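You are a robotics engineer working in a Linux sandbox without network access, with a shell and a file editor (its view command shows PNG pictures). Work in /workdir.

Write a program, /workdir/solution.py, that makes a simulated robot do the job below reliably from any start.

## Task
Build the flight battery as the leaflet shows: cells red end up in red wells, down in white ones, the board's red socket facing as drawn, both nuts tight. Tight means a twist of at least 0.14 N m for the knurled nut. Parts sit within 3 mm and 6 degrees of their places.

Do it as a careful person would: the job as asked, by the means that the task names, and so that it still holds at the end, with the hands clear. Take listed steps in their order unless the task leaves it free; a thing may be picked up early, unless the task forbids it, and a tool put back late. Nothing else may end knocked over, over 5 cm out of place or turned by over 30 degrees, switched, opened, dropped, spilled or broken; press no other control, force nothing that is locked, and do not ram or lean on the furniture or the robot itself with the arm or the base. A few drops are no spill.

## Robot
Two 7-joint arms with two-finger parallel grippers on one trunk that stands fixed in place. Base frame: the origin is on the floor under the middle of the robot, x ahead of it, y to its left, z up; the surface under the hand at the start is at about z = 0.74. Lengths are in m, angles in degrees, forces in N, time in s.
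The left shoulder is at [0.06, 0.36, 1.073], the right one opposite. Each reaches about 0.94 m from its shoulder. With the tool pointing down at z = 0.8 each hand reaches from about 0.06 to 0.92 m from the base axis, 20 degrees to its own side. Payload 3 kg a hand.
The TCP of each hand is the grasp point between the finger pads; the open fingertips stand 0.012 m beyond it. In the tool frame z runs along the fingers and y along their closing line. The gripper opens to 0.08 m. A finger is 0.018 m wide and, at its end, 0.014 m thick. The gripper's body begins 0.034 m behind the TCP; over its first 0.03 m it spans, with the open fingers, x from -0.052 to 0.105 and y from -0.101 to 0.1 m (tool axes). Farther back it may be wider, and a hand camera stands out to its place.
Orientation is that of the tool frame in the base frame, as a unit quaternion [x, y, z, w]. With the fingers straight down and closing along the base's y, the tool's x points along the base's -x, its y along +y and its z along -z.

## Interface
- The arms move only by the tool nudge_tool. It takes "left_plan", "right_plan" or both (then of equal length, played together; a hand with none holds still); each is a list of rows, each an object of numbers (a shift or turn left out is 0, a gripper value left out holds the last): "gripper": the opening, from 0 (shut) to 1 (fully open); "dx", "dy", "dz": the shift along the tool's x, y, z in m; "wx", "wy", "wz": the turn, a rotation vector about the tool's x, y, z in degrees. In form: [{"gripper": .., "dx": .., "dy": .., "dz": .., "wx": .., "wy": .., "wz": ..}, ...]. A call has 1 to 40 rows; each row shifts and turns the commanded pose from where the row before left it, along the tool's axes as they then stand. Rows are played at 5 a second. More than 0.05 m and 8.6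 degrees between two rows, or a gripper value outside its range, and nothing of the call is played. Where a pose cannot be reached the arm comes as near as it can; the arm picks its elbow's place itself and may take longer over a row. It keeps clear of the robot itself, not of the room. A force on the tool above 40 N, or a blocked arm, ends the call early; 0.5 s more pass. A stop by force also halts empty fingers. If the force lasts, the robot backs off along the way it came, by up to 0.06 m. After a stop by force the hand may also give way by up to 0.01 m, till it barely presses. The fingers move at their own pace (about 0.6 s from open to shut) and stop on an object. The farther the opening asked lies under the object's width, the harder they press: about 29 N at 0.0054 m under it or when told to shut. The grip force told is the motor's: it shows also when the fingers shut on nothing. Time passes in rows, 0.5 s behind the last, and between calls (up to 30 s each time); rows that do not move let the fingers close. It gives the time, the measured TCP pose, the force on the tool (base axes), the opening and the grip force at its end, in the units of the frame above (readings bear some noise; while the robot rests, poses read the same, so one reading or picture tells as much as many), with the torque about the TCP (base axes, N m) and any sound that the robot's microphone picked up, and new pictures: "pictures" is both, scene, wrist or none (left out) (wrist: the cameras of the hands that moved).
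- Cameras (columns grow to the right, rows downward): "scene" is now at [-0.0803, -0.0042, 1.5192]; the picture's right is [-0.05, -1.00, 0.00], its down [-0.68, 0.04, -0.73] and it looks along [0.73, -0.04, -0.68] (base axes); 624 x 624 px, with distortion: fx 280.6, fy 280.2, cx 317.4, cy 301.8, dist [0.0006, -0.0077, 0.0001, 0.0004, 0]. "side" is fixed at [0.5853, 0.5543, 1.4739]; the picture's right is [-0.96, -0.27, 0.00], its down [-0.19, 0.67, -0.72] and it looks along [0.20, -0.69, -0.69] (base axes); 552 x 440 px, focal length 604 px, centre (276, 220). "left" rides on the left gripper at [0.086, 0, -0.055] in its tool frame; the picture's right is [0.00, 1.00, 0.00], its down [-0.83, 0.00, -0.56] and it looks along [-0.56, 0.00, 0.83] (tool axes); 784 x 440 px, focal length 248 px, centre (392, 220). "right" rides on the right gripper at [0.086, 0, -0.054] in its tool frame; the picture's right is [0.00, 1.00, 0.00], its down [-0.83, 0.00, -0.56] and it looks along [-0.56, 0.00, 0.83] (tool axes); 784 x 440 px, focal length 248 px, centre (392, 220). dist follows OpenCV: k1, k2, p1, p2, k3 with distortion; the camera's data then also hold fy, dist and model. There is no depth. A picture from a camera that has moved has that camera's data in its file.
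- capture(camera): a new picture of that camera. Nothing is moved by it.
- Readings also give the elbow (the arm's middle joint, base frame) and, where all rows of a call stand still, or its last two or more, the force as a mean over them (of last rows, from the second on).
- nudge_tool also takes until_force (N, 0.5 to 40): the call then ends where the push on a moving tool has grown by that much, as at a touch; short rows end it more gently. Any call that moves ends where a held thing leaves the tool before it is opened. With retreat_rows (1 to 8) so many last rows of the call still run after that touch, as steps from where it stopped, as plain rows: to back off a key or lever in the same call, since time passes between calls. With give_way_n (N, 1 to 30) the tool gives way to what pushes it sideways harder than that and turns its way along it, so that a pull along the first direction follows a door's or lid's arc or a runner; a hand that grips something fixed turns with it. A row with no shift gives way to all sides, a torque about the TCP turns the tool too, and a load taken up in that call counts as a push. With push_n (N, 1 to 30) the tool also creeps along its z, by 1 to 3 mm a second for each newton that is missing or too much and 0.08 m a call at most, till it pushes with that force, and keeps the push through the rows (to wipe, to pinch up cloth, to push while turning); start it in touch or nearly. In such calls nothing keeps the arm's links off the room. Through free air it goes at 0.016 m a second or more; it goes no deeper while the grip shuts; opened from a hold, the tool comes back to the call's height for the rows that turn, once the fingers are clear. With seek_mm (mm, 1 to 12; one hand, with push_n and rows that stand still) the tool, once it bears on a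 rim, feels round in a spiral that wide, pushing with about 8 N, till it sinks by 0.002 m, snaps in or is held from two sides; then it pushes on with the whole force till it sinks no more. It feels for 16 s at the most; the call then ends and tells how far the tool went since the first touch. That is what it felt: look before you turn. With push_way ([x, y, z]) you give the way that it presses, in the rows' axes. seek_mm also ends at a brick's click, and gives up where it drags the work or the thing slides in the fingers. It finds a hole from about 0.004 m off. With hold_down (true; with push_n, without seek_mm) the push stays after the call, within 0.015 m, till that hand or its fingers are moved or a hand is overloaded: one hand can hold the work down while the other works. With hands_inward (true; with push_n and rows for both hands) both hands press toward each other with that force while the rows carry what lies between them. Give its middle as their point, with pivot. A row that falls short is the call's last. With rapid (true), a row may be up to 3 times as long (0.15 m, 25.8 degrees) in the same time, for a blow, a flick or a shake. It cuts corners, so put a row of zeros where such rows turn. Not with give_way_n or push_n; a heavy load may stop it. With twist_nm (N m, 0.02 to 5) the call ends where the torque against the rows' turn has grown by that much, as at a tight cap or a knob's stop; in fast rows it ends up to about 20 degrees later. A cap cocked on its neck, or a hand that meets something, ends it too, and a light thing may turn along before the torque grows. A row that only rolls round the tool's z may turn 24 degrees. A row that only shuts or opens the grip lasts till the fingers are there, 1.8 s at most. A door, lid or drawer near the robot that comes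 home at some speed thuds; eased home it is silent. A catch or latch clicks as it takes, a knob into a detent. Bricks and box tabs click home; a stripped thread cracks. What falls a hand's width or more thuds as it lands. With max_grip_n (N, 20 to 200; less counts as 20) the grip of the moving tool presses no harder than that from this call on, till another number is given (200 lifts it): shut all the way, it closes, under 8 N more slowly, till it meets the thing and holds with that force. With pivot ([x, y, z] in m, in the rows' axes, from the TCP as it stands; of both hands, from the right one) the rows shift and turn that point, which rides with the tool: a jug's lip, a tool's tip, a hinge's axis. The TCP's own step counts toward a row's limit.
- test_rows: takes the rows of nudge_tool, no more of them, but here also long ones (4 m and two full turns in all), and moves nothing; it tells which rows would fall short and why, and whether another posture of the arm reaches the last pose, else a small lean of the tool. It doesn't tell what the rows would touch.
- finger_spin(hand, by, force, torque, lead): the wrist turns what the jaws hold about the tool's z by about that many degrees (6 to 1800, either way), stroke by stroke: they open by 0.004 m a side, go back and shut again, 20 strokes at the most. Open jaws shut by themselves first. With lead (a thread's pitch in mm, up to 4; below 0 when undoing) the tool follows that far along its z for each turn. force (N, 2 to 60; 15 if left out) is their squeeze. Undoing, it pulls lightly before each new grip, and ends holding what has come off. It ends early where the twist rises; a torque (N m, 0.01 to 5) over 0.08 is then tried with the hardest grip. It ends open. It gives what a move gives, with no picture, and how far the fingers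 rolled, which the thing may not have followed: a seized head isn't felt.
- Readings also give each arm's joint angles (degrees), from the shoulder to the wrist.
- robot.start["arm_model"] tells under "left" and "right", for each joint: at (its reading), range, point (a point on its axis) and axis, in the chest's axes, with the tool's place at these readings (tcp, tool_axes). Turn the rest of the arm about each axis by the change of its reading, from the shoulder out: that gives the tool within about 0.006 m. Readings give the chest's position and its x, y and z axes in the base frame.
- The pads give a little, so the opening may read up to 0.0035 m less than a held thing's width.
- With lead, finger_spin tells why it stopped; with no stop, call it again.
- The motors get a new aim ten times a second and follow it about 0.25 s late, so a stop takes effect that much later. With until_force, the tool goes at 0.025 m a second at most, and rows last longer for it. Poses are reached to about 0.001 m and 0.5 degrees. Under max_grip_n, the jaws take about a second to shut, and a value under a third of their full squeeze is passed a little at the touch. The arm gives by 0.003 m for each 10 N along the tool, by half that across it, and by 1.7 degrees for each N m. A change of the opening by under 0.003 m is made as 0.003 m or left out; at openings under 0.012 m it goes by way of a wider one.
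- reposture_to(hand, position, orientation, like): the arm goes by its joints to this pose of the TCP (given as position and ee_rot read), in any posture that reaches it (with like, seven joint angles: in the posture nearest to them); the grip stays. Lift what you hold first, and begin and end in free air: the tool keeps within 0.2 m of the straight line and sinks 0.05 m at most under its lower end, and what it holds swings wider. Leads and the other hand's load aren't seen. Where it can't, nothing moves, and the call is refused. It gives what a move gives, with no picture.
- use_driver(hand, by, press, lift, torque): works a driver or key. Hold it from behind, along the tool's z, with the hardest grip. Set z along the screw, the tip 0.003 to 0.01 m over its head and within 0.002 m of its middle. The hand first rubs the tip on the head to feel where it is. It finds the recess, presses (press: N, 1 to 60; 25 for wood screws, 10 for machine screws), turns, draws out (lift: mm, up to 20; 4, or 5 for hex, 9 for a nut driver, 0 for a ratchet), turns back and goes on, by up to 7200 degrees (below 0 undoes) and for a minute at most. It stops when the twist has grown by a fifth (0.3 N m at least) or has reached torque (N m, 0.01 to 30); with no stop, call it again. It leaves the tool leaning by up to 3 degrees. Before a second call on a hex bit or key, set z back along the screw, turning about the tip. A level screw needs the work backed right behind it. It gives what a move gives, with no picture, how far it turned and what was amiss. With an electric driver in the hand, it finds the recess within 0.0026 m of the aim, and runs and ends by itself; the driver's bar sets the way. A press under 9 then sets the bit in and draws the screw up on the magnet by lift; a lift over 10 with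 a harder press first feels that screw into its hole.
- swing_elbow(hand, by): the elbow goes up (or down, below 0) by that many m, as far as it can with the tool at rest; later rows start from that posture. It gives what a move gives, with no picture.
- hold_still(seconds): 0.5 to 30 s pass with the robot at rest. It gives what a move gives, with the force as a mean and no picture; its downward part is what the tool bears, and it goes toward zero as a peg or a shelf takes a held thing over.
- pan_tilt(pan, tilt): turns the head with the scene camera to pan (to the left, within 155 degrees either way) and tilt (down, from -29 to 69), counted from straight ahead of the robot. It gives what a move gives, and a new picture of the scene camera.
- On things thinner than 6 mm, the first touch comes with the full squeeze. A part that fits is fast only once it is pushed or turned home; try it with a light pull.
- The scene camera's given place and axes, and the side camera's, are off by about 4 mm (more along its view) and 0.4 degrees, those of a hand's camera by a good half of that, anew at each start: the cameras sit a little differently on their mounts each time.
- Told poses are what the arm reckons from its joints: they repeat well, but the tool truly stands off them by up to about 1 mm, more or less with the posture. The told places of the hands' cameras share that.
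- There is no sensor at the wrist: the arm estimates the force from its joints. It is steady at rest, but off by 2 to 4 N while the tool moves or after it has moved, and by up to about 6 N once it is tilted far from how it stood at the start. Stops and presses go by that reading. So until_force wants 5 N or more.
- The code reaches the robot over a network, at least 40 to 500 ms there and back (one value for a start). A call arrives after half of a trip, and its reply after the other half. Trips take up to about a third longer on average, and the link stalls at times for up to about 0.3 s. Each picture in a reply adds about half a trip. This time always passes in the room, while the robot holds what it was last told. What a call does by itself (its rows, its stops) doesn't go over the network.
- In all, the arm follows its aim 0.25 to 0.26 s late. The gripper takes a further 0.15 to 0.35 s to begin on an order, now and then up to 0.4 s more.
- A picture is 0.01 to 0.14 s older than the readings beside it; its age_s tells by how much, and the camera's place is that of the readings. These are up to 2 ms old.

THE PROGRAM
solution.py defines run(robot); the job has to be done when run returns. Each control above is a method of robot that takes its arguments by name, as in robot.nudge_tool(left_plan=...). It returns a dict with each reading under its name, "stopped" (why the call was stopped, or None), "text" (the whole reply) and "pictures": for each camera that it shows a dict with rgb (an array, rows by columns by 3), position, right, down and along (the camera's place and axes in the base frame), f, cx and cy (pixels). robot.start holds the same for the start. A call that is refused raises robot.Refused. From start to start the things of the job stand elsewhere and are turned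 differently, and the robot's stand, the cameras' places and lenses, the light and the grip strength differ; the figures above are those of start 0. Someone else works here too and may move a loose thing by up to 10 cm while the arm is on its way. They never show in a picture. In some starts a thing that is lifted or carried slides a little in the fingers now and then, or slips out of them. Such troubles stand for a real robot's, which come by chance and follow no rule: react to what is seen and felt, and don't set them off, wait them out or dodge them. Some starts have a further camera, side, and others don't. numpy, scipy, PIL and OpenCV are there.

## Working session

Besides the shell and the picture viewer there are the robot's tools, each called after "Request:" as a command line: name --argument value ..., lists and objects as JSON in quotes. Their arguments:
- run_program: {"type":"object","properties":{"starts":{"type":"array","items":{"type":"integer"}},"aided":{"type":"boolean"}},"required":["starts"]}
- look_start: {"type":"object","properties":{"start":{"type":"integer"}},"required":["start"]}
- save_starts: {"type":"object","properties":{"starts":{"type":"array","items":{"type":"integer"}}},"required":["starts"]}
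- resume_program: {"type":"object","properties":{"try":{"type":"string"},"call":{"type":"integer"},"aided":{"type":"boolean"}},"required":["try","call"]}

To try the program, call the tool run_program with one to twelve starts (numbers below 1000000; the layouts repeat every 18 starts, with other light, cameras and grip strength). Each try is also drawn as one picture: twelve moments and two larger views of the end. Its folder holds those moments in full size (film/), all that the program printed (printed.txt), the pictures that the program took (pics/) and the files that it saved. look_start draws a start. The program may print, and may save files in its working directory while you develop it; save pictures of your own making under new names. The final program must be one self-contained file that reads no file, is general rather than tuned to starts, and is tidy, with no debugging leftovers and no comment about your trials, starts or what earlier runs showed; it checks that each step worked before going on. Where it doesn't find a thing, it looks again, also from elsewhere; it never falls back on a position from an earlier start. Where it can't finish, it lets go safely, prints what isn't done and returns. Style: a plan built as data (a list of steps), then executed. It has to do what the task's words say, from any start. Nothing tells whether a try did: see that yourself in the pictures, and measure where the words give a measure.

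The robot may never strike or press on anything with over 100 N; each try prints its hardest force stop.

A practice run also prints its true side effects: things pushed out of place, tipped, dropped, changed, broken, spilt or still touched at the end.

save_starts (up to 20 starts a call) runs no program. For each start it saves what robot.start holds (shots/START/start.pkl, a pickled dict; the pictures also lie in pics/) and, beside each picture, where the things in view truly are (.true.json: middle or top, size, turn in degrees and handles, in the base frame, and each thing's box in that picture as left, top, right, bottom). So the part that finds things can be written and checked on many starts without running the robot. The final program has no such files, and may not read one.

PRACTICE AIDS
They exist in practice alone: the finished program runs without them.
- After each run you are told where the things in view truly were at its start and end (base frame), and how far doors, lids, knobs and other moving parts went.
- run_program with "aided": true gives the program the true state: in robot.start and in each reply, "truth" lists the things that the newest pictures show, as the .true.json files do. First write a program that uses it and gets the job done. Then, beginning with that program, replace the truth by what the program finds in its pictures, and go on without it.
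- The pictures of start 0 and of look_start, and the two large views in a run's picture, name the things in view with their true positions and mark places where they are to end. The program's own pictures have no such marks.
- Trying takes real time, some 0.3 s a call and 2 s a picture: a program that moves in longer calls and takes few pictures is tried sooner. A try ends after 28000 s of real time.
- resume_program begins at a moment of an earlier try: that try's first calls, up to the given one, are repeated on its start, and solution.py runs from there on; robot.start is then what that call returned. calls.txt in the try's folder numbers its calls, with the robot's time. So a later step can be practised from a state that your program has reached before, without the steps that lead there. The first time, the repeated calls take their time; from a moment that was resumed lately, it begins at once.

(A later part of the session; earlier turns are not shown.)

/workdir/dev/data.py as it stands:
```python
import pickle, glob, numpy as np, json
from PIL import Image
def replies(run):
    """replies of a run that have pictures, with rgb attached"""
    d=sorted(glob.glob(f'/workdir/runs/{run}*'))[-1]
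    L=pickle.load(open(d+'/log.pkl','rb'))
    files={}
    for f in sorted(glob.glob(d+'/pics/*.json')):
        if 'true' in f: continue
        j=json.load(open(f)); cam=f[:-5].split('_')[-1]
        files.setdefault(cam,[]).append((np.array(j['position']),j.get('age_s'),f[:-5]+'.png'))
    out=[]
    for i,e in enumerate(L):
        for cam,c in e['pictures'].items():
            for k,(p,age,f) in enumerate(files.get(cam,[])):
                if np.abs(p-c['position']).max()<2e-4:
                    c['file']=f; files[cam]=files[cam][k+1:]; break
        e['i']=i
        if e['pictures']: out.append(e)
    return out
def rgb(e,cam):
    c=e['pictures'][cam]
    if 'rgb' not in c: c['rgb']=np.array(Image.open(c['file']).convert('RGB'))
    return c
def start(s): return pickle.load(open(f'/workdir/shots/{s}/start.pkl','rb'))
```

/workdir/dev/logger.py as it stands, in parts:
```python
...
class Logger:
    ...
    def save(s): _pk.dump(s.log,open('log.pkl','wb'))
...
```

```bash
cd /workdir; cat src/f_planning* src/h_plan*
```

```text
# ---------------------------------------------------------------- planning

PITCHES = (0, -8, -16, -24, -32, -40, 8, 16)
WORK_SPOT = np.array([0.63, 0.0])
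HOVER = TABLE + 0.11        # the height of an empty hand that looks at a part
MAKESHIFT = 200             # the cost of having to set a part down and take it anew


@dataclass(frozen=True, eq=False)
class Seat:
    """Where a part is to go, in the pack's frame."""
    name: str
    place: np.ndarray
    turns: tuple    # the turns about its upright axis that will do
    entry: float    # how far above its place it first meets something, in millimetres
    thread: float = 0.0     # how far it is then screwed down

    @property
    def model(self):
        return nearest_rest(self.name, self.place)[0].solids

    @property
    def solids(self):
        """What the part adds to the pack's model; a nut may be anywhere on the thread."""
        model = (disc(0, 0, NUT_WIDTH, -self.thread, NUT_HEIGHT),) if self.thread else self.model
        return tuple(solid.placed(self.place) for solid in model)


@dataclass(frozen=True, eq=False)
class Grasp:
    hand: str
    part: Part
    grip: Grip
    yaw: float
    pitch: float

    @property
    def tool(self):
        height = self.grip.tips * MM + tips_below(self.pitch)
        return self.part.foot @ downward((self.grip.x * MM, self.grip.y * MM, height), self.yaw, self.pitch)

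    @property
    def poised(self):
        """Where the hand looks at the part before it comes down on it."""
        tool = self.tool
        return pose(self.part.foot[:3, 2] * max(HOVER - tool[2, 3], 0.05)) @ tool

    @property
    def in_hand(self):
        return inverse(self.tool) @ self.part.pose


def tips_below(pitch):
    """How far the fingertips reach below the TCP."""
    return 0.012 * np.cos(np.radians(pitch)) + 0.009 * np.sin(np.radians(abs(pitch)))


def strain(hand, tool):
    """How hard a pose is for the arm: about 0 if it is easy, infinite if it is out of reach."""
    back = shoulder(hand) - apply(tool, (0, 0, -0.207))
    spare = 0.719 - np.linalg.norm(back - 0.088 * unit(back - (back @ tool[:3, 2]) * tool[:3, 2]))
    wound = abs(lean_and_yaw(hand, tool)[1] - unwound_yaw(hand, tool[:3, 3]))
    if spare < 0.008 or wound > 152:
        return np.inf
    stretch = max(0.04 - spare, 0) * 60 + max(0.016 - spare, 0) * 1500
    return stretch + (wound / 120) ** 4 + max(-tool[1, 3] * SIDE[hand], 0) * 5


def clearance(solids, frame, points):
    local = apply(inverse(frame), points) / MM
    local = local[(np.abs(local[:, :2]) < 150).all(1)]
    return min(solid.gap(local).min(initial=100) for solid in solids if solid.filled) * MM


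def room(tool, opening, obstacles):
    """How far the hand stays from the obstacles, and its body from the table."""
    fingers = finger_solids(round(opening, 3))
    if lowest(fingers, tool) < TABLE + MM:
        return -np.inf
    return min(clearance(fingers + HAND_BODY, tool, obstacles), lowest(HAND_BODY, tool) - TABLE)


def pose_cost(hand, tool, opening, obstacles, least):
    cost = strain(hand, tool)
    if np.isinf(cost):
        return cost
    gap = room(tool, opening, obstacles)
    return cost + max(0.012 - gap, 0) * 400 if gap >= least else np.inf


def best_placing(hand, part, in_hand, width, place, turns, obstacles):
    """The least costly way to put a held part in its place: its cost and the part's pose."""
    centre = flat(*place[:3, 3], heading(place[:3, 0]))
    closing = (inverse(centre) @ place @ inverse(in_hand))[:3, 1]
    square = 0 if part.name not in ("cell", "nut") or abs(place[2, 2]) < 0.5 else 90 - heading(closing)
    poses = [centre @ turn("z", square + yaw) @ inverse(centre) @ place for yaw in turns]
    return min(((pose_cost(hand, final @ inverse(in_hand), width + 0.003, obstacles, -0.001), final)
                for final in poses), key=lambda option: option[0])


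def handovers_needed(in_hand, place):
    """How often a held cell has to change hands until its free end is the one that goes down."""
    if in_hand[:3, 2] @ in_hand[:3, 3] * place[2, 2] > 0:
        return 1
    return 0 if abs(in_hand[2, 2]) > 0.6 else 2


def grasps(part, obstacles, least=0.002):
    """The grasps of a part that leave the hand so much room, with their costs, the best first."""
    options = []
    for hand, grip, pitch in itertools.product(HANDS, part.rest.grips, PITCHES):
        for yaw in grip.yaws:
            grasp = Grasp(hand, part, grip, yaw, pitch)
            cost = pose_cost(hand, grasp.tool, grip.opening * MM, obstacles, least)
            if cost < np.inf and max(strain(hand, lifted(grasp.tool, HOVER)), strain(hand, grasp.poised)) < np.inf:
                options.append((cost + abs(pitch) / 8 + grip.cost + MAKESHIFT * grip.makeshift, grasp))
    return sorted(options, key=lambda option: option[0])


def best_grasp(bench, parts, place, turns, shunned):
    """The best way to take one of the parts for this place, unlike the shunned tool poses; None if there is none.

    If no grasp will do for the place, any is given by which the part can be taken elsewhere.
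    """
    best, least = None, np.inf
    for margin in (0.002, 0.0, -0.003):
        for part in parts:
            obstacles = bench.obstacles(part)
            for cost, grasp in grasps(part, obstacles, margin):
                if cost >= least:
                    break
                cost += 15 * sum(distance(tool, grasp.tool) < 0.02 and angle_between(tool, grasp.tool) < 25
                                 for tool in shunned)
                if not grasp.grip.makeshift:
                    changes = handovers_needed(grasp.in_hand, place) if part.name == "cell" else 0
                    cost += 50 * changes or min(best_placing(grasp.hand, part, grasp.in_hand, grasp.grip.width * MM,
                                                             place, turns, obstacles)[0], MAKESHIFT)
                if cost < least and all(room(tool, grasp.grip.opening * MM, obstacles) >= margin
                                        for tool in poses_between(grasp.hand, grasp.poised, grasp.tool, 0.008)):
                    best, least = grasp, cost
        if best:
            return best
    return None


def spot_cost(frame, askew):
    return 20 * np.linalg.norm(frame[:2, 3] - WORK_SPOT) + 80 * max(frame[0, 3] - 0.71, 0) + askew / 20


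def free_places(bench, part, yaws):
    """Poses on the table in which the part has room, with their costs, the best first."""
    space, options = bench.free_space(part), []
    outline = apply(part.rest.lie, surface(part.solids[:2])[::3])
    for (x, y, _), yaw in itertools.product(table_grid((0.51, 0.78, -0.24, 0.25), 0.015).reshape(-1, 3), yaws):
        foot = flat(x, y, TABLE, yaw)
        gap = bench.at(space, apply(foot, outline)).min()
        if gap > 0.012:
            options.append((spot_cost(foot, abs(yaw - 90)) + max(0.05 - gap, 0) * 60, foot @ part.rest.lie))
    return sorted(options, key=lambda option: option[0])


def nut_turner(pack, stud):
    """The hand for the nut on this stud, and the yaw at which its camera points away from the pack."""
    outward = pack[:3, 0] * np.sign(stud)
    return "left" if outward[1] > 0 else "right", heading(-outward)


def over_nut(pack, stud, yaw, pitch=0.0):
    return downward(apply(pack, (stud * MM, 0, (NUT_SEAT + 2.5) * MM + tips_below(pitch))), yaw, pitch)


def work_cost(pack, obstacles, takings):
    """How much a pack standing there would hinder the work on its nuts and the taking of the flat parts."""
    cost = 0.0
    for stud in STUDS:
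        hand, yaw = nut_turner(pack, stud)
        middle = unwound_yaw(hand, pack[:3, 3])
        tools = [over_nut(pack, stud, yaw, -45)] + [over_nut(pack, stud, middle + by) for by in (-120, -40, 40, 120)]
        cost += np.mean([pose_cost(hand, tool, 0.03, obstacles, 0.008) for tool in tools])
    block = apply(pack, surface((Solid(0, 0, 114, 58, 15, 40, STUD_TOP),)))
    for options in takings:
        least = options[0][0] + 20
        for price, grasp in options:
            if price < least:
                least = min(least, price + max(0.025 - clearance(HAND_BODY, grasp.tool, block), 0) * 400)
        cost += least - options[0][0]
    return cost


def work_spot(bench):
    """The pose in which the pack is best built; None if there is no room for it."""
    base, best, least = bench.pack, None, np.inf
    takings = [grasps(part, bench.obstacles(base, part))[:20]
               for part in bench.parts if part.name not in ("base", "cell")]
    obstacles, askew = bench.obstacles(base), abs(heading(base.pose[:3, 0]) % 180 - 90)
    options = [(spot_cost(base.pose, askew) - 1.5, base.pose)] if askew < 30 else []
    for cost, pack in options + free_places(bench, base, (90, 75, 105, 60, 120))[:150]:
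        if cost < least:
            cost += work_cost(pack, obstacles, filter(None, takings))
            if cost < least:
                best, least = pack, cost
    return best


def handover_poses(bench, giver, in_hand):
    """Both hands' poses at which a cell, held level, goes from one to the other end first."""
    obstacles, side = bench.obstacles(), SIDE[giver]
    free_end = np.sign(in_hand[:3, 2] @ in_hand[:3, 3])
    level = [turn("x", 90 * side * free_end) @ turn("z", roll) for roll in range(0, 360, 10)]

    def oddness(cell):
        lean, yaw = lean_and_yaw(giver, shift(*WORK_SPOT, 1.0) @ cell @ inverse(in_hand))
        return np.linalg.norm(lean) + abs(yaw) / 2

    cell, space, options = min(level, key=oddness), bench.free_space(), []
    for point in table_grid((0.52, 0.7, -0.16, 0.17), 0.04).reshape(-1, 3):
        middle = pose(point + (0, 0, 0.21))
        giving = middle @ cell @ inverse(in_hand)
        taking = middle @ shift(y=-side * (CELL_END - 7) * MM) @ turn("x", 90 * side) @ downward((0, 0, 0))
        cost = pose_cost(giver, giving, 0.04, obstacles, 0.015) + pose_cost(other(giver), taking, 0.04, obstacles, 0.015)
        options.append((cost - 40 * min(bench.at(space, point), 0.1), giving, taking))
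    cost, giving, taking = min(options, key=lambda option: option[0])
    return (giving, taking) if cost < np.inf else None


def route(hand, start, goal, opening, load, obstacles):
    """The lowest way up, across and down that leaves the hand and its load room; None if there is none."""
    def clear(tool):
        if load:
            frame = tool @ load.pose
            if min(clearance(load.solids, frame, obstacles), lowest(load.solids, frame) - TABLE) < 0.01:
                return False
        return room(tool, opening, obstacles) > 0.01

    for level in TABLE + np.array((0.07, 0.09, 0.11, 0.13, 0.16, 0.2, 0.26, 0.34)):
        up, over = lifted(start, level), lifted(goal, level)
        nearer = (min(up[0, 3], over[0, 3]) - 0.08, *(up + over)[1:3, 3] / 2)
        for turning in ([], [pose(up[:3, 3], over[:3, :3])], [pose(over[:3, 3], up[:3, :3])],
                        [pose(nearer, up[:3, :3]), pose(nearer, over[:3, :3])]):
            way = [up, *turning, over]
            if all(strain(hand, tool) < np.inf for tool in turning) and clear(up) and clear(over) and all(
                    clear(tool) for a, b in itertools.pairwise(way) for tool in poses_between(hand, a, b, 0.015)):
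                return [*way, goal]
    return None


# -------------------------------------------------------------------- plan

@dataclass(frozen=True)
class Step:
    name: str
    action: object
    arguments: tuple = ()


def cell_step(x, y):
    way_up = "up" if WELLS[x, y] == "red" else "down"
    place = shift(x * MM, y * MM, (WELL_FLOOR + CELL_END) * MM) @ turn("x", 0 if way_up == "up" else 180)
    return Step(f"cell red end {way_up} in the well at ({x:g}, {y:g})", Job.mount,
                (Seat("cell", place, (0, 180), WELL_TOP - WELL_FLOOR),))


def nut_step(number, stud):
    place = shift(stud * MM, 0, THREAD_START * MM)
    seat = Seat("nut", place, (0, 90, 180, 270), STUD_TOP - THREAD_START, THREAD_START - NUT_SEAT)
    return Step(f"screw nut {number} on", Job.screw_on, (seat,))


PLAN = [
    Step("find the parts", Job.survey),
    Step("set up the base", Job.set_up_base),
    *(cell_step(*well) for colour in ("red", "white") for well in WELLS if WELLS[well] == colour),
    Step("spacer", Job.mount, (Seat("spacer", shift(z=SPACER_SEAT * MM), (0, 180), STUD_TOP - SPACER_SEAT),)),
    Step("board", Job.mount, (Seat("board", shift(z=BOARD_SEAT * MM), (0,), STUD_TOP - BOARD_SEAT),)),
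    *(nut_step(number, stud) for number, stud in enumerate(STUDS, 1)),
    *(Step(f"tighten nut {number}", Job.tighten, (stud,)) for number, stud in enumerate(STUDS, 1)),
    Step("hands clear", Job.stand_clear),
]
ATTEMPTS = 8


def carry_out(job, step):
    """Does a step; after a setback it frees the hands, looks at the table anew and tries again."""
    job.tried = []
    for attempt in range(ATTEMPTS):
        try:
            if attempt:
                job.let_go()
                job.survey()
            step.action(job, *step.arguments)
            return True
        except (Setback, job.arms.robot.Refused) as trouble:
            print(f"{step.name}: {trouble}")
    return False


def run(robot):
    job = Job(robot)
    for number, step in enumerate(PLAN):
        if not carry_out(job, step):
            with contextlib.suppress(Setback, robot.Refused):
                job.let_go()
            print("Not done:", "; ".join(step.name for step in PLAN[number:]))
            return
    print("The flight battery is built.")
```

```bash
cd /workdir; cat src/g_job*
```

```text
# --------------------------------------------------------------------- job

SURVEYS = (((0.53, 0.20, 1.08, -10), (0.70, 0.18, 1.08, -5), (0.58, 0.32, 1.07, 0)),
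           ((0.50, 0.14, 1.05, 5), (0.62, 0.15, 1.06, 10), (0.72, 0.30, 1.07, 5)))
PARKING = (0.64, 0.46, 1.07)
TOUCH = 7.0         # newtons
AIMS = ((0, 0), (0, 0), (1.1, 0), (-1.1, 0), (0, 1.1), (0, -1.1), (2.2, 0), (-2.2, 0))     # millimetres
THREAD_PITCH = 0.0007
LONG_STROKE, SHORT_STROKE = 270, 64
RUN_DOWN = 7        # long strokes; they leave a nut just above the board
FULL_TURN = 2700    # more than it takes to seat a nut, from the start of its thread
MOST_STROKES = 40   # short ones in one attempt
TIGHT_GRIP = 40     # newtons; the pads slip on a nut before its thread can strip
TWIST = 0.16        # newton metres that a tight nut has to withstand


def roll_rows(degrees, lead=THREAD_PITCH):
    count = int(abs(degrees) / 23) + 1
    return [{"wz": degrees / count, "dz": lead * degrees / count / 360}] * count


class Job:
    """The actions that the plan is made of."""

    def __init__(self, robot):
        self.arms, self.bench = Arms(robot), Bench()
        self.held = dict.fromkeys(HANDS)
        self.tried = []     # the grasps of the present step
        self.strokes = dict.fromkeys(STUDS, 0)  # the long strokes begun on each nut
        self.turned = dict.fromkeys(STUDS, 0)   # how far each nut is known to have been turned

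    # ---- moving

    def move(self, hand, *way, stride=0.04, opening=None, **options):
        """Goes through the poses of the way; with until_force, tells whether a touch ended it."""
        rows = self.arms.rows(hand, way, min(stride, 0.016) if self.held[hand] else stride)
        if opening is not None:
            rows[0] |= jaws(opening)
        stopped = self.arms.play({hand: rows}, **options)
        self.check_hold(hand)
        if stopped and "until_force" not in options:
            raise Setback(f"the {hand} arm was stopped: {self.arms.reply['stopped']}")
        tool = self.arms.tool(hand)
        if not stopped and (distance(tool, way[-1]) > 0.005 or angle_between(tool, way[-1]) > 4):
            raise Setback(f"the {hand} arm fell short")
        return stopped

    def feel(self, hand, goal, what):
        """Goes gently to a goal where nothing should be in the way."""
        start = self.arms.tool(hand)
        if self.move(hand, goal, stride=0.005, until_force=TOUCH + 2):
            self.move(hand, start, stride=0.01)
            raise Setback(f"the fingers met something on their way to the {what}")

    def check_hold(self, hand):
        part = self.held[hand]
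        if part and "left the tool" in (self.arms.reply["stopped"] or ""):
            self.arms.play({hand: [STILL] * 5})
        if part and self.arms.opening(hand) < min(grip.width for grip in part.rest.grips) * MM / 2:
            self.held[hand] = None
            raise Setback(f"the {part.name} slipped out of the {hand} hand")

    def set_jaws(self, hand, opening):
        self.arms.play({hand: [jaws(opening)]})

    def shut_on(self, hand, width, what, **options):
        """Shuts the jaws, and opens them again if there is nothing of that width between them."""
        opening = self.arms.opening(hand)
        self.arms.play({hand: [jaws(0)]}, **options)
        if abs(self.arms.opening(hand) - width * MM) > 0.003:
            self.set_jaws(hand, min(opening, FULL_OPENING))
            raise Setback(f"the fingers missed the {what}")

    def travel(self, hand, goal, opening=None, **options):
        """Goes up, across and down to the goal, clear of all that is known."""
        width = max(opening or 0, self.arms.opening(hand))
        way = route(hand, self.arms.tool(hand), goal, width, self.held[hand], self.bench.obstacles())
        if way is None:
            raise Setback(f"no clear way for the {hand} hand")
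        if opening is not None:
            self.move(hand, way.pop(0))
        self.move(hand, *way, opening=opening, **options)

    def rise(self, hand, **options):
        tool = self.arms.tool(hand)
        self.move(hand, lifted(tool, max(HOVER, tool[2, 3] + 0.035)), stride=0.015, **options)

    def park(self, hand):
        goal = downward(np.multiply(PARKING, (1, SIDE[hand], 1)))
        if distance(self.arms.tool(hand), goal) > 0.02:
            self.travel(hand, goal)
        self.arms.unwind(hand)

    # ---- looking

    def view(self, hand):
        view, part = self.arms.view(hand), self.held[hand]
        return view.behind([(part.solids, view.tool @ part.pose)]) if part else view

    def look_around(self, stops):
        views = []
        for x, y, z, pitch in stops:
            goals = {hand: downward((x, y * SIDE[hand], z), 0, pitch) for hand in HANDS}
            plans = {hand: self.arms.rows(hand, [lifted(self.arms.tool(hand), z), goals[hand]]) for hand in HANDS}
            for rows in plans.values():
                rows[-1] |= jaws(FULL_OPENING)
            if self.arms.play({hand: rows + [STILL] * 2 for hand, rows in plans.items()}, look=True):
                raise Setback(f"the arms were stopped: {self.arms.reply['stopped']}")
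            self.arms.calibrate()
            views += [self.arms.view(hand) for hand in HANDS]
        return views

    def survey(self):
        """Finds all parts, from further places if one is missing."""
        views = []
        for stops in SURVEYS:
            views += self.look_around(stops)
            self.bench.read(views)
            if not self.bench.missing():
                break
        self.stand_clear()
        if not self.bench.named("base"):
            raise Setback("the base is nowhere to be seen")
        self.bench.mapped = self.bench.mapped or not self.bench.missing()

    def locate(self, part, hand):
        """Corrects the pose of a resting part by the hand's latest picture."""
        seen, was = self.bench.look_for(part, self.view(hand)), part.pose
        if seen.quality < SEEN:
            raise Setback(f"the {part.name} is not where it was")
        same_rest = seen.rest is part.rest
        part.rest, part.pose, part.askew = seen.rest, seen.pose, seen.askew
        if distance(was, part.pose) > 0.015 or not same_rest:
            raise Setback(f"the {part.name} has moved")

    def measure(self, hand):
        """Corrects how the held part sits in the hand by the latest picture."""
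        view, part = self.arms.view(hand), self.held[hand]

        def fitted(slide, spread):
            axes = np.abs(part.pose[:3, :3].T)
            return fit([view], part.solids, view.tool @ shift(z=slide * MM) @ part.pose,
                       (*axes @ spread[:3], *axes @ spread[3:]), self.bench.things(), NEAR_REACHES)

        result = fitted(0, (1, 0.3, 0.4, 0.4, 0.7, 1.5))
        if result.quality < 0.8:
            slid = best_of(fitted(slide, (3, 0.5, 3, 1.5, 4, 2)) for slide in (0, 4, 8, 12, -4))
            sunk = apply(inverse(view.tool), slid.pose[:3, 3])[2] - part.pose[2, 3] > 2.5 * MM
            if slid.quality > result.quality + 0.08 and (sunk or result.quality < 0.6):
                result = slid
        if result.quality < 0.4:
            raise Setback(f"the {part.name} has shifted in the {hand} hand")
        part.pose = inverse(view.tool) @ result.pose

    # ---- handling

    def choose(self, parts, place, turns):
        """The best grasp of one of the parts, first of all of one that has fallen onto the pack."""
        fallen = [part for part in parts if self.bench.on_pack(part.pose)]
        for some in (fallen, [part for part in parts if part not in fallen]):
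            if grasp := best_grasp(self.bench, some, place, turns, self.tried):
                return grasp
        raise Setback("there is no such part that can be taken")

    def approach(self, grasp):
        self.park(other(grasp.hand))
        self.travel(grasp.hand, grasp.poised, grasp.grip.opening * MM, look=True)
        self.locate(grasp.part, grasp.hand)

    def pick(self, name, place, turns):
        """Takes a part of this name in a way that suits the place where it is to go; gives the grasp."""
        grasp = self.choose(self.bench.named(name), place, turns)
        if grasp.part.askew:
            self.approach(grasp)
            grasp = self.choose([grasp.part], place, turns)
        hand, part = grasp.hand, grasp.part
        self.tried.append(grasp.tool)
        self.approach(grasp)
        self.move(hand, grasp.poised)
        self.feel(hand, grasp.tool, part.name)
        self.shut_on(hand, grasp.grip.width, part.name)
        self.bench.parts.remove(part)
        self.take(hand, part, grasp.tool)
        return grasp

    def take(self, hand, part, tool):
        """Notes a part as held; the fingers have drawn it to their middle along their closing line."""
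        now = self.arms.tool(hand)
        part.pose = shift(y=-apply(inverse(now), tool[:3, 3])[1]) @ inverse(now) @ part.pose
        self.held[hand], part.askew = part, False

    def release(self, hand):
        """Lets go; gives the part, with its pose in the base frame."""
        part, self.held[hand] = self.held[hand], None
        part.pose = self.arms.tool(hand) @ part.pose
        self.set_jaws(hand, min(self.arms.opening(hand) + 0.0045, FULL_OPENING))
        return part

    def set_down(self, hand, places, turns):
        """Puts the held part on the table, in the first of the places that the hand can serve."""
        part, obstacles = self.held[hand], self.bench.obstacles()
        for place in places:
            cost, final = best_placing(hand, part, part.pose, self.arms.opening(hand), raised(place, 0.004),
                                       turns, obstacles)
            if cost < np.inf:
                goal = final @ inverse(part.pose)
                self.travel(hand, raised(goal, 0.02))
                self.move(hand, raised(goal, -0.01), stride=0.004, until_force=TOUCH)
                self.bench.parts.append(self.release(hand))
                self.rise(hand)
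                return
        raise Setback(f"no room to set the {part.name} down")

    def put_aside(self, hand):
        """Puts the held part down wherever there is room, the way up that is easiest for the hand."""
        part = self.held[hand]
        if part is not self.bench.pack:
            part.rest, _ = nearest_rest(part.name, turn("y", 180) @ part.pose)
        places = [place for _, place in free_places(self.bench, part, (90,))]
        self.set_down(hand, places[:60], (0, 180) if part.rest.period else ALL_ROUND[::2])

    def hand_over(self, giver):
        """Passes the held cell to the other hand, which takes it by its free end."""
        taker, cell = other(giver), self.held[giver]
        poses = handover_poses(self.bench, giver, cell.pose)
        if poses is None:
            raise Setback("no room to turn the cell over")
        giving, taking = poses
        self.travel(giver, giving, look=True)
        self.measure(giver)
        frame = self.arms.tool(giver) @ cell.pose
        free_end = np.sign(cell.pose[:3, 2] @ cell.pose[:3, 3])
        taking[:3, 3] = apply(frame, (0, 0, free_end * (CELL_END - 7) * MM))
        self.travel(taker, taking @ shift(z=-0.07), 0.04)
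        self.check_hold(giver)
        self.feel(taker, taking, "cell")
        self.shut_on(taker, CELL_WIDTH, "cell")
        self.held[giver], cell.pose = None, frame
        self.take(taker, cell, taking)
        self.set_jaws(giver, 0.04)
        self.move(giver, self.arms.tool(giver) @ shift(z=-0.07), stride=0.02)
        self.park(giver)
        return taker

    def insert(self, hand, seat):
        """Lowers the held part onto its seat, aiming by the hand's camera."""
        part, pack = self.held[hand], self.bench.pack
        cost, final = best_placing(hand, part, part.pose, self.arms.opening(hand), pack.pose @ seat.place,
                                   seat.turns, self.bench.obstacles())
        if cost == np.inf:
            raise Setback(f"the {hand} hand can't put the {part.name} in as it holds it")
        place = inverse(pack.pose) @ final

        def above(height, aim=(0, 0)):
            tool = raised(pack.pose @ place @ inverse(part.pose), height * MM)
            return pose(turn("z", heading(tool[:3, 1]) - 90)[:3, :2] @ aim * MM) @ tool

        def look_again():
            self.measure(hand)
            self.locate(pack, hand)

        over_studs = STUD_TOP + 14 - lowest(part.solids, place) / MM
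        self.travel(hand, above(over_studs), look=True)
        look_again()
        self.move(hand, above(over_studs))
        for aim in AIMS:
            self.move(hand, above(seat.entry + 6), stride=0.005, until_force=TOUCH + 2, look=True)
            look_again()
            self.move(hand, above(seat.entry + 3, aim), above(-3, aim), stride=0.003, until_force=TOUCH)
            # A nut is not lifted again: once it has found the thread, it would take the pack along.
            if seat.thread or self.arms.tool(hand)[2, 3] < above(seat.entry / 3)[2, 3]:
                return
        raise Setback(f"the {part.name} doesn't go home")

    def seated(self, hand, seat):
        """Whether the hand's latest picture shows the seat's part in its place; notes it either way."""
        bench = self.bench
        bench.fill(seat)
        try:
            self.locate(bench.pack, hand)
        finally:
            bench.fill(seat, False)
        place, others = bench.pack.pose @ seat.place, bench.things(*bench.named(seat.name))
        seen = best_of(fit([self.view(hand)], seat.model, raised(place, -depth * MM), (0.6, 0.6, 1, 1, 1, 1), others)
                       for depth in np.arange(0, seat.thread + 1, 2))
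        x, y, z = (seen.pose - place)[:3, 3] / MM
        if seen.quality < SEEN or seen.count < 12 or np.hypot(x, y) > 2.5 or not -seat.thread - 2 < z < 2:
            return False
        bench.parts = [part for part in bench.parts if part is bench.pack or distance(part.pose, place) > 0.01]
        bench.fill(seat)
        return True

    def inspect(self, seat):
        """Looks whether a part has come to sit on the seat."""
        spot = apply(self.bench.pack.pose, (*seat.place[:2, 3], (STUD_TOP + 45) * MM))
        hand = "left" if spot[1] > 0 else "right"
        self.park(other(hand))
        self.travel(hand, downward(spot), 0.06, look=True)
        return self.seated(hand, seat)

    # ---- the steps

    def set_up_base(self):
        """Moves the base to where both hands can work on it."""
        base, spot = self.bench.pack, work_spot(self.bench)
        if spot is None:
            raise Setback("no room to work on the base")
        if spot is not base.pose:
            hand = self.pick("base", spot, (0, 180)).hand
            self.set_down(hand, [spot], (0, 180))
            self.move(hand, raised(self.arms.tool(hand), 0.02), look=True)
            self.locate(base, hand)

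    def mount(self, seat):
        """Fetches a part and puts it on its seat, unless it has got there in an earlier attempt."""
        if self.tried and self.inspect(seat):
            return
        grasp = self.pick(seat.name, self.bench.pack.pose @ seat.place, seat.turns)
        hand = grasp.hand
        if grasp.grip.makeshift:
            raise Setback(f"the {seat.name} has to be set down and taken anew")
        while seat.name == "cell" and handovers_needed(self.held[hand].pose, seat.place):
            hand = self.hand_over(hand)
        self.insert(hand, seat)
        self.release(hand)
        self.rise(hand, look=True)
        if not self.seated(hand, seat):
            raise Setback(f"the {seat.name} is not in its place")

    def screw_on(self, seat):
        """Puts a nut on its stud and turns it down in long strokes, while it still runs freely."""
        self.mount(seat)
        pack, stud = self.bench.pack, round(seat.place[0, 3] / MM)
        hand, _ = nut_turner(pack.pose, stud)

        def start(height=0.0):
            yaw = unwound_yaw(hand, apply(pack.pose, seat.place[:3, 3])) + 135
            return raised(over_nut(pack.pose, stud, yaw), height)

        self.park(other(hand))
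        self.travel(hand, start(0.035), 0.03, look=True)
        self.locate(pack, hand)
        self.move(hand, start(0.035))
        self.feel(hand, start(0.002), "nut")
        while self.strokes[stud] < RUN_DOWN:
            self.move(hand, start(0.002), start())
            self.shut_on(hand, NUT_WIDTH, "nut")
            self.strokes[stud] += 1
            self.arms.play({hand: [*roll_rows(LONG_STROKE), STILL, jaws(0.03), *roll_rows(-LONG_STROKE, 0)]}, look=True)
            self.locate(pack, hand)
            self.turned[stud] += LONG_STROKE
        self.rise(hand)

    def tighten(self, stud):
        """Turns a nut until the pads slip on it, while the other hand holds the pack by the other nut."""
        pack = self.bench.pack
        turner, _ = nut_turner(pack.pose, stud)
        self.park(turner)
        for hand, x, pitch, twist in ((other(turner), -stud, -45, 180), (turner, stud, 0, 32)):
            def goal(height=0.0):
                return raised(over_nut(pack.pose, x, nut_turner(pack.pose, stud)[1] + twist, pitch), height)

            self.travel(hand, goal(0.035), 0.034, look=True)
            self.locate(pack, hand)
            self.move(hand, goal(0.035))
            self.feel(hand, goal(), "nut")
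            self.shut_on(hand, NUT_WIDTH, "nut", max_grip_n=TIGHT_GRIP)
        start = self.arms.tool(turner)

        def stroke(rows, **options):
            stopped = self.arms.play({turner: rows}, **options)
            now = self.arms.tool(turner)
            angle = rotation_between(start, now)[2]
            self.arms.play({turner: [jaws(0.028), row(now, start @ turn("z", angle)), *roll_rows(-angle, 0), STILL]})
            self.shut_on(turner, NUT_WIDTH, "nut")
            return stopped

        def resists():
            return all(stroke([{"wz": 3.0}] * 8, twist_nm=TWIST) for _ in range(3))

        for _ in range(MOST_STROKES):
            stroke(roll_rows(SHORT_STROKE))
            self.turned[stud] += SHORT_STROKE
            if self.turned[stud] >= FULL_TURN and resists():
                break
        else:
            raise Setback("the nut doesn't come tight")
        for hand in (turner, other(turner)):
            self.set_jaws(hand, 0.034)
            self.rise(hand)
            self.park(hand)

    def stand_clear(self):
        for hand in HANDS:
            self.park(hand)

    def let_go(self):
        """Frees both hands, setting down what they carry, and takes them out of the way."""
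        for hand in sorted(HANDS, key=lambda hand: self.held[hand] is not None):
            if self.held[hand]:
                self.put_aside(hand)
            elif self.arms.tool(hand)[2, 3] < 1.0:
                self.set_jaws(hand, min(self.arms.opening(hand) + 0.006, FULL_OPENING))
                tool = self.arms.tool(hand)
                self.move(hand, tool @ shift(z=-0.05) if tool[2, 2] > -0.3 else raised(tool, 0.035), stride=0.015)
            self.park(hand)
```

```bash
cd /workdir; ls; ls shots | tr '\n' ' '; ls shots/16 shots/16/pics; ls runs 2>/dev/null | tr '\n' ' '; cat dev/lib.py | head -60; cat dev/st.py; cat dev/wrap.py
```

```text
dev
pics
runs
shots
solution.py
src
start0
view
0 1 10 11 12 13 14 15 16 17 2 3 4 5 6 7 8 9 shots/16:
pics
start.pkl

shots/16/pics:
000_left.json
000_left.png
000_left.true.json
000_right.json
000_right.png
000_right.true.json
000_scene.json
000_scene.png
000_scene.true.json
000_side.json
000_side.png
000_side.true.json
001_start0 003_start1 004_start12 005_start12 006_start12 007_start12 008_start12 009_start12 010_start12 011_start12 012_start12 013_start12 014_start12 015_start30 016_start36 016_start37 016_start38 016_start39 016_start40 016_start41 016_start42 016_start43 016_start44 017_start45 017_start46 017_start47 017_start48 017_start49 017_start50 017_start51 017_start52 017_start53 018_start12 019_start1 019_start2 019_start3 019_start4 020_start10 020_start11 020_start13 020_start14 020_start15 020_start16 020_start17 020_start5 020_start6 020_start7 020_start8 020_start9 021_start12 021_start2 022_start12 022_start2 023_start12 024_start2 025_start10 025_start14 025_start15 025_start3 025_start4 025_start54 025_start55 025_start59 025_start60 025_start61 025_start62 025_start9 026_start72 026_start73 026_start74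 026_start75 026_start76 026_start77 026_start78 026_start79 026_start80 026_start81 026_start82 026_start83 027_start80 028_start77 029_start78 030_start84 030_start85 030_start86 030_start87 030_start88 030_start89 030_start90 030_start91 030_start92 030_start93 030_start94 030_start95 import sys, glob
sys.path.insert(0,'/workdir/dev')
from data import *
import types
_src=''.join(open(f).read() for f in sorted(glob.glob('/workdir/src/[a-z]_*.py')))
open('/tmp/sol_all.py','w').write(_src)
sys.path.insert(0,'/tmp')
from sol_all import *
np.set_printoptions(suppress=True,precision=2,linewidth=200)
def tool_of(e,h): return pose(e[h+'_position'],Rotation.from_quat(e[h+'_ee_rot']).as_matrix())
def cam_of(c): return pose(c['position'],np.column_stack([c['right'],c['down'],c['along']]))
def wb(im):
    m=np.median(im[40:280,150:630].reshape(-1,3),0); return (m.mean()/m).astype(np.float32)
def overlay(view,solids,frame,others=(),k=5,pad=12,edges_of=visible_edges):
    E=edges_of(view,solids,frame,others); uv=view.project(apply(frame,E[0]))
    n,off,ok=match_edges(view,frame,E,2)
    lo=np.maximum(np.floor(uv.min(0)-pad),0).astype(int); hi=np.ceil(uv.max(0)+pad).astype(int)
    im=cv2.resize(view.rgb[lo[1]:hi[1],lo[0]:hi[0]].clip(0,255).astype(np.uint8),None,fx=k,fy=k,interpolation=cv2.INTER_CUBIC)
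    for p,o,g in zip(uv,off,ok):
        q=((p-lo+0.5)*k-0.5); cv2.circle(im,(int(round(q[0])),int(round(q[1]))),1,(0,255,255) if g and abs(o)<1 else (255,0,255),-1)
    return im
def sheet(ims,path='/workdir/view/a.png',W=1800):
    rows=[];cur=[];w=0
    for im in ims:
        if w+im.shape[1]>W and cur: rows.append(cur);cur=[];w=0
        cur.append(im);w+=im.shape[1]
    rows.append(cur)
    out=[]
    for r in rows:
        H=max(i.shape[0] for i in r); row=np.zeros((H,max(W,sum(i.shape[1] for i in r)),3),np.uint8); x=0
        for i in r: row[:i.shape[0],x:x+i.shape[1]]=i; x+=i.shape[1]
        out.append(row[:,:W])
    Image.fromarray(np.vstack(out)).save(path)
def show(T): return '%s yaw %.2f tilt %s'%(T[:3,3]*1000,heading(T[:3,0]),np.degrees(T[:2,2]))
def start_views(s):
    d=start(s); V=[]
    for h in HANDS:
        c=d['pictures'][h]; T=tool_of(d,h); M=inverse(T)@cam_of(c); bal=wb(c['rgb'])
        M2=true_mount(View(c,T,M,d[h+'_gripper_width'],bal))
        V.append(View(c,T,M2,d[h+'_gripper_width'],bal)); V[-1].D=M2@inverse(M)
    return V
def start_truth(s):
    out={}
    for f in glob.glob(f'/workdir/shots/{s}/pics/*.true.json'):
        j=json.load(open(f))
        for v in j.values():
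            if isinstance(v,list):
                for t in v:
                    if isinstance(t,dict) and 'centre' in t: out[(t['name'],tuple(t['centre']))]=t
    return list(out.values())
class FakeRobot:
    def __init__(s,start): s.start=start
def run_dir(start): return sorted(glob.glob(f'/workdir/runs/*_start{start}'))[-1].split('/')[-1]
def survey_views(s,cache={}):
    """calibrated views of the survey run of layout s"""
    R=replies(sorted(glob.glob(f'/workdir/runs/01[67]_start{36+s}'))[-1].split('/')[-1])
    for e in R:
        for h in HANDS:
            if h in e['pictures']: rgb(e,h)
    a=Arms(FakeRobot(R[0])); f=f'/tmp/mounts{s}.pkl'
"""rebuild the job at a logged state"""
from lib import *
import zlib
SEATS=[s.arguments[0] for s in PLAN if s.arguments and isinstance(s.arguments[0],Seat)]
_cache={}
def rundir(run): return sorted(glob.glob(f'/workdir/runs/{run}') or glob.glob(f'/workdir/runs/{run}*'))[-1]
def data(run):
    if run not in _cache:
        d=rundir(run); name=d.split('/')[-1]
        _cache[run]=({e['i']:e for e in replies(name)},pickle.load(open(d+'/states.pkl','rb')),pickle.loads(zlib.decompress(open(d+'/jobs.pkl','rb').read())))
    return _cache[run]
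def load(j,d):
    b=j.bench
    def P(t):
        if not t: return None
        p=Part(RESTS[t[0]],t[1].copy(),t[2],t[3])
        if t[4]: b.pack=p
        return p
    b.parts=[P(t) for t in d['parts']]; j.held={h:P(t) for h,t in d['held'].items()}; b.built=[]
    for k in d['built']: b.fill(SEATS[k])
    j.arms.mounts=dict(d['mounts']); j.arms.balances=dict(d['balances']); j.arms.calibrated=set(HANDS)
    b.sleeves=d['sleeves']; b.mapped=d['mapped']
    if 'heights' in d: b.heights=d['heights']; b.top=d['top']
def job_at(run,i,d=None):
    R,S,J=data(run); j=Job(FakeRobot(R[0]))
    full=[x for x in J if x['i']<=i][-1]; load(j,full)
    if d: load(j,d)
    if i in R:
        for h in HANDS:
            if h in R[i]['pictures']: rgb(R[i],h)
        j.arms.reply=R[i]
    return j
def state(run,i,kind=None):
    d=[s for s in data(run)[1] if s['i']==i and kind in(None,s['kind'])][0]
    return job_at(run,i,d),d
def views_at(run,j,calls):
    R=data(run)[0]; V=[]
    for i in calls:
        if i in R:
            j.arms.reply=R[i]
            for h in HANDS:
                if h in R[i]['pictures']: rgb(R[i],h); V.append(j.arms.view(h))
    return V
def ri(p): return RESTS.index(p.rest) if p.rest in RESTS else 0
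def listing(b): return ' '.join('%s%d%s(%.0f %.0f %.0f y%.0f %.2f)'%(p.name[:2],ri(p),'~'*p.askew,*p.pose[:3,3]*1000,heading(p.pose[:3,0]),p.quality) for p in b.parts)


# ---- dev wrapper
import pickle as _pk, time as _time, traceback as _tb, base64 as _b64, zlib as _zl
np.set_printoptions(suppress=True,precision=1,linewidth=200)
_notes=[]
def _show(T): return '%s y%.1f t%s'%(T[:3,3]*1000,heading(T[:3,0]),np.degrees(T[:2,2]))
class _Logger:
    def __init__(s,robot):
        s._r=robot; s.start=robot.start; s.Refused=robot.Refused; s.log=[]; s._keep('start',{},robot.start); s.hook=None
    def _keep(s,name,k,rep):
        e={a:b for a,b in rep.items() if a not in('pictures','arm_model')}
        e['pictures']={c:{a:b for a,b in p.items() if a!='rgb'} for c,p in rep.get('pictures',{}).items()}
        e['call']=name; e['args']=k; s.log.append(e)
        extra=[l for l in rep.get('text','').split('\n') if l and not l.startswith(('left_','right_','t:','chest','head','right joints','left joints','pictures','stopped in row'))]
        if extra and name!='start': _note('   text',' / '.join(extra)[:300])
    def __getattr__(s,name):
        f=getattr(s._r,name)
        def g(**k):
            if s.hook: s.hook(name,k)
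            rep=f(**k); s._keep(name,k,rep); return rep
        return g
_L=[None]
def _note(*a): _notes.append('%4d '%(len(_L[0].log)-1 if _L[0] else 0)+' '.join(map(str,a)))
_NAME={'base':'pack base','spacer':'cell spacer','board':'contact board','nut':'knurled nut','cell':'flight cell'}
def _truth(job,name,P):
    T=[t for t in job.arms.reply.get('truth',[]) if t['name']==_NAME[name]]
    if not T: return ''
    t=min(T,key=lambda t:np.linalg.norm(np.array(t['centre'])-P[:3,3]))
    return 'ERR %s foot %.1f yaw %s tilt %s'%((P[:2,3]-t['centre'][:2])*1000,(P[2,3]-t['foot_top_z'][0])*1000-(32.5 if name=='cell' else 0),t['yaw'],t['tilt'])
_SEATS=[s.arguments[0] for s in PLAN if s.arguments and isinstance(s.arguments[0],Seat)]
def _ri(p): return RESTS.index(p.rest) if p.rest in RESTS else 0
def _dump(j,full=True):
    b=j.bench; D=lambda p:p and (_ri(p),p.pose.copy(),p.quality,p.askew,p is b.pack)
    d=dict(i=len(_L[0].log)-1,parts=[D(p) for p in b.parts],held={h:D(p) for h,p in j.held.items()},built=[_SEATS.index(s) for s in b.built],
           mounts=dict(j.arms.mounts),balances=dict(j.arms.balances),sleeves=b.sleeves,mapped=b.mapped)
    if full: d.update(heights=b.heights,top=b.top)
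    return d
def _load(j,d):
    b=j.bench
    def P(t):
        if not t: return None
        p=Part(RESTS[t[0]],t[1].copy(),t[2],t[3])
        if t[4]: b.pack=p
        return p
    b.parts=[P(t) for t in d['parts']]; j.held={h:P(t) for h,t in d['held'].items()}
    for k in d['built']: b.fill(_SEATS[k])
    j.strokes=dict.fromkeys(STUDS,0); j.turned=dict.fromkeys(STUDS,0); j.arms.mounts=dict(d['mounts']); j.arms.balances=dict(d['balances']); j.arms.calibrated=set(HANDS)
    b.sleeves=d['sleeves']; b.mapped=d['mapped']
    if 'heights' in d: b.heights=d['heights']; b.top=d['top']
_states=[]; _jobs=[]; _fits=[]
_fit0=fit
def fit(*a,**k):
    r=_fit0(*a,**k); _fits.append(r); return r
def _wrap(name,after):
    f=getattr(Job,name)
    def g(self,*a,**k):
        _fits.clear(); before=None; res='raised'
        if name in('locate','measure','seated'):
            part=a[0] if name=='locate' else self.held[a[0]] if name=='measure' else self.bench.pack; before=part.pose.copy()
            d=_dump(self,False); d.update(kind=name,hand=a[1] if name=='locate' else a[0],part=self.bench.parts.index(part) if part in self.bench.parts else None,seat=_SEATS.index(a[1]) if name=='seated' else None); _states.append(d)
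        try: res=f(self,*a,**k); return res
        finally:
            try: after(self,before,res,*a,**k)
            except Exception as e: _note('note failed',name,repr(e))
    setattr(Job,name,g)
def _q(b=None):
    if not _fits: return 'q-'
    b=b or max(_fits,key=lambda f:f.quality); return 'q%.2f n%d/%d'%(b.quality,b.count,len(_fits))
_wrap('locate',lambda j,b,r,part,hand:_note('  locate',part.name,_q(),'ASKEW'*part.askew,_show(part.pose),'moved',(part.pose-b)[:3,3]*1000,_truth(j,part.name,part.pose)))
_wrap('measure',lambda j,b,r,hand:_note('  measure',hand[0],j.held[hand].name,_q(),j.held[hand].pose[:3,3]*1000,'moved',(j.held[hand].pose-b)[:3,3]*1000,rotation_between(b,j.held[hand].pose),'z %.1f'%((j.arms.tool(hand)@j.held[hand].pose)[2,3]*1000),_truth(j,j.held[hand].name,j.arms.tool(hand)@j.held[hand].pose)))
_wrap('seated',lambda j,b,r,hand,seat:_note('  seated',seat.name,r,_q(_sf(seat)),(_sf(seat).pose-j.bench.pack.pose@seat.place)[:3,3]*1000))
def _sf(seat): return max(_fits[-3 if seat.thread else -1:],key=lambda f:f.quality)
_wrap('approach',lambda j,b,r,g:_note(' grasp',g.hand,g.part.name,_ri(g.part),'x',g.grip.x,'w',g.grip.width,'tips',g.grip.tips,'yaw',g.yaw,'pitch',g.pitch))
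_wrap('take',lambda j,b,r,hand,*a:_note(' took w %.1f'%(j.arms.opening(hand)*1000),'N',j.arms.reply[hand+'_grasp_force']))
_wrap('survey',lambda j,b,r:_note(' survey missing',j.bench.missing(),' '.join('%s%d%s(%.0f %.0f %.0f %.2f)'%(p.name[:2],_ri(p),'~'*p.askew,*p.pose[:3,3]*1000,p.quality) for p in j.bench.parts)))
def _mv(j,b,r,hand,*way,**k):
    if 'until_force' in k: _note('   guarded',hand[0],'stop' if j.arms.reply['stopped'] else 'free','off',(j.arms.tool(hand)-way[-1])[:3,3]*1000,'F',j.arms.reply[hand+'_contact_force'])
_wrap('move',_mv)
_DROP=dict(p=0,rng=None,left=None,most=4,names=('cell','nut','spacer','board','base'),rows=(3,16))
_take=Job.take
def _tk(j,hand,part,tool):
    _take(j,hand,part,tool); D=_DROP
    if D['rng'] is None: D['rng']=np.random.default_rng(int(abs(j.arms.robot.start['left_position'][0]*1e5)+abs(j.arms.robot.start['t']*10))+D.get('seed',0))
    p=D['p'].get(part.name,0) if isinstance(D['p'],dict) else D['p']
    D['left']=int(D['rng'].integers(*D['rows'])) if D['most']>0 and D['rng'].random()<p else None; D['hand']=hand
Job.take=_tk
_play=Arms.play
def _pl(a,plans,look=False,**o):
    D=_DROP; h=D.get('hand')
    if D['left'] is not None and list(plans)==[h]:
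        rows=plans[h]
        if any('gripper' in r for r in rows): D['left']=None
        elif len(rows)>D['left']:
            k=D['left']; D['left']=None; D['most']-=1; w=a.opening(h)
            _play(a,{h:rows[:k]+[jaws(min(w+0.006,0.08)),STILL,STILL,jaws(0)]}); _note('DROP at',a.tool(h)[:3,3]*1000)
            a.reply['stopped']='the thing has left the tool'; return True
        else: D['left']-=len(rows)
    return _play(a,plans,look,**o)
Arms.play=_pl
_carry=carry_out
def carry_out(job,step):
    _note('STEP',step.name,'t',job.arms.reply['t'],'real %.0f'%(_time.time()-_t0))
    _jobs.append(dict(_dump(job),step=PLAN.index(step)))
    return _carry(job,step)
_print=print
def print(*a): _note('PRINT',*a); _print(len(_L[0].log)-1,*a)
_run=run
def run(robot):
    global _t0
    _t0=_time.time(); _L[0]=_Logger(robot)
    try: _run(_L[0])
    except Exception: _print(_tb.format_exc()[-900:])
    finally:
        _pk.dump(_L[0].log,open('log.pkl','wb')); _pk.dump(_states,open('states.pkl','wb')); open('jobs.pkl','wb').write(_zl.compress(_pk.dumps(_jobs))); open('notes.txt','w').write('\n'.join(_notes)+'\n')
```

```bash
cd /workdir; python3 -c "
from PIL import Image
import numpy as np
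ims=[Image.open(f'shots/{s}/pics/000_scene.png').convert('RGB').resize((312,312)) for s in range(18)]
W=Image.new('RGB',(312*6,312*3))
for k,i in enumerate(ims): W.paste(i,(312*(k%6),312*(k//6)))
W.save('view/a.png')
"; cat shots/16/pics/000_scene.json | head -c 900
```

```text
{"position": [-0.0794, 0.0114, 1.5223], "right": [0.1345, -0.9909, 0.0], "down": [-0.648, -0.088, -0.7566], "along": [0.7497, 0.1018, -0.6539], "f": 326.6, "cx": 317.4, "cy": 301.8, "fy": 326.2, "dist": [0.0006, -0.0077, 0.0001, 0.0004, 0], "model": "radial", "age_s": 0.122}
```

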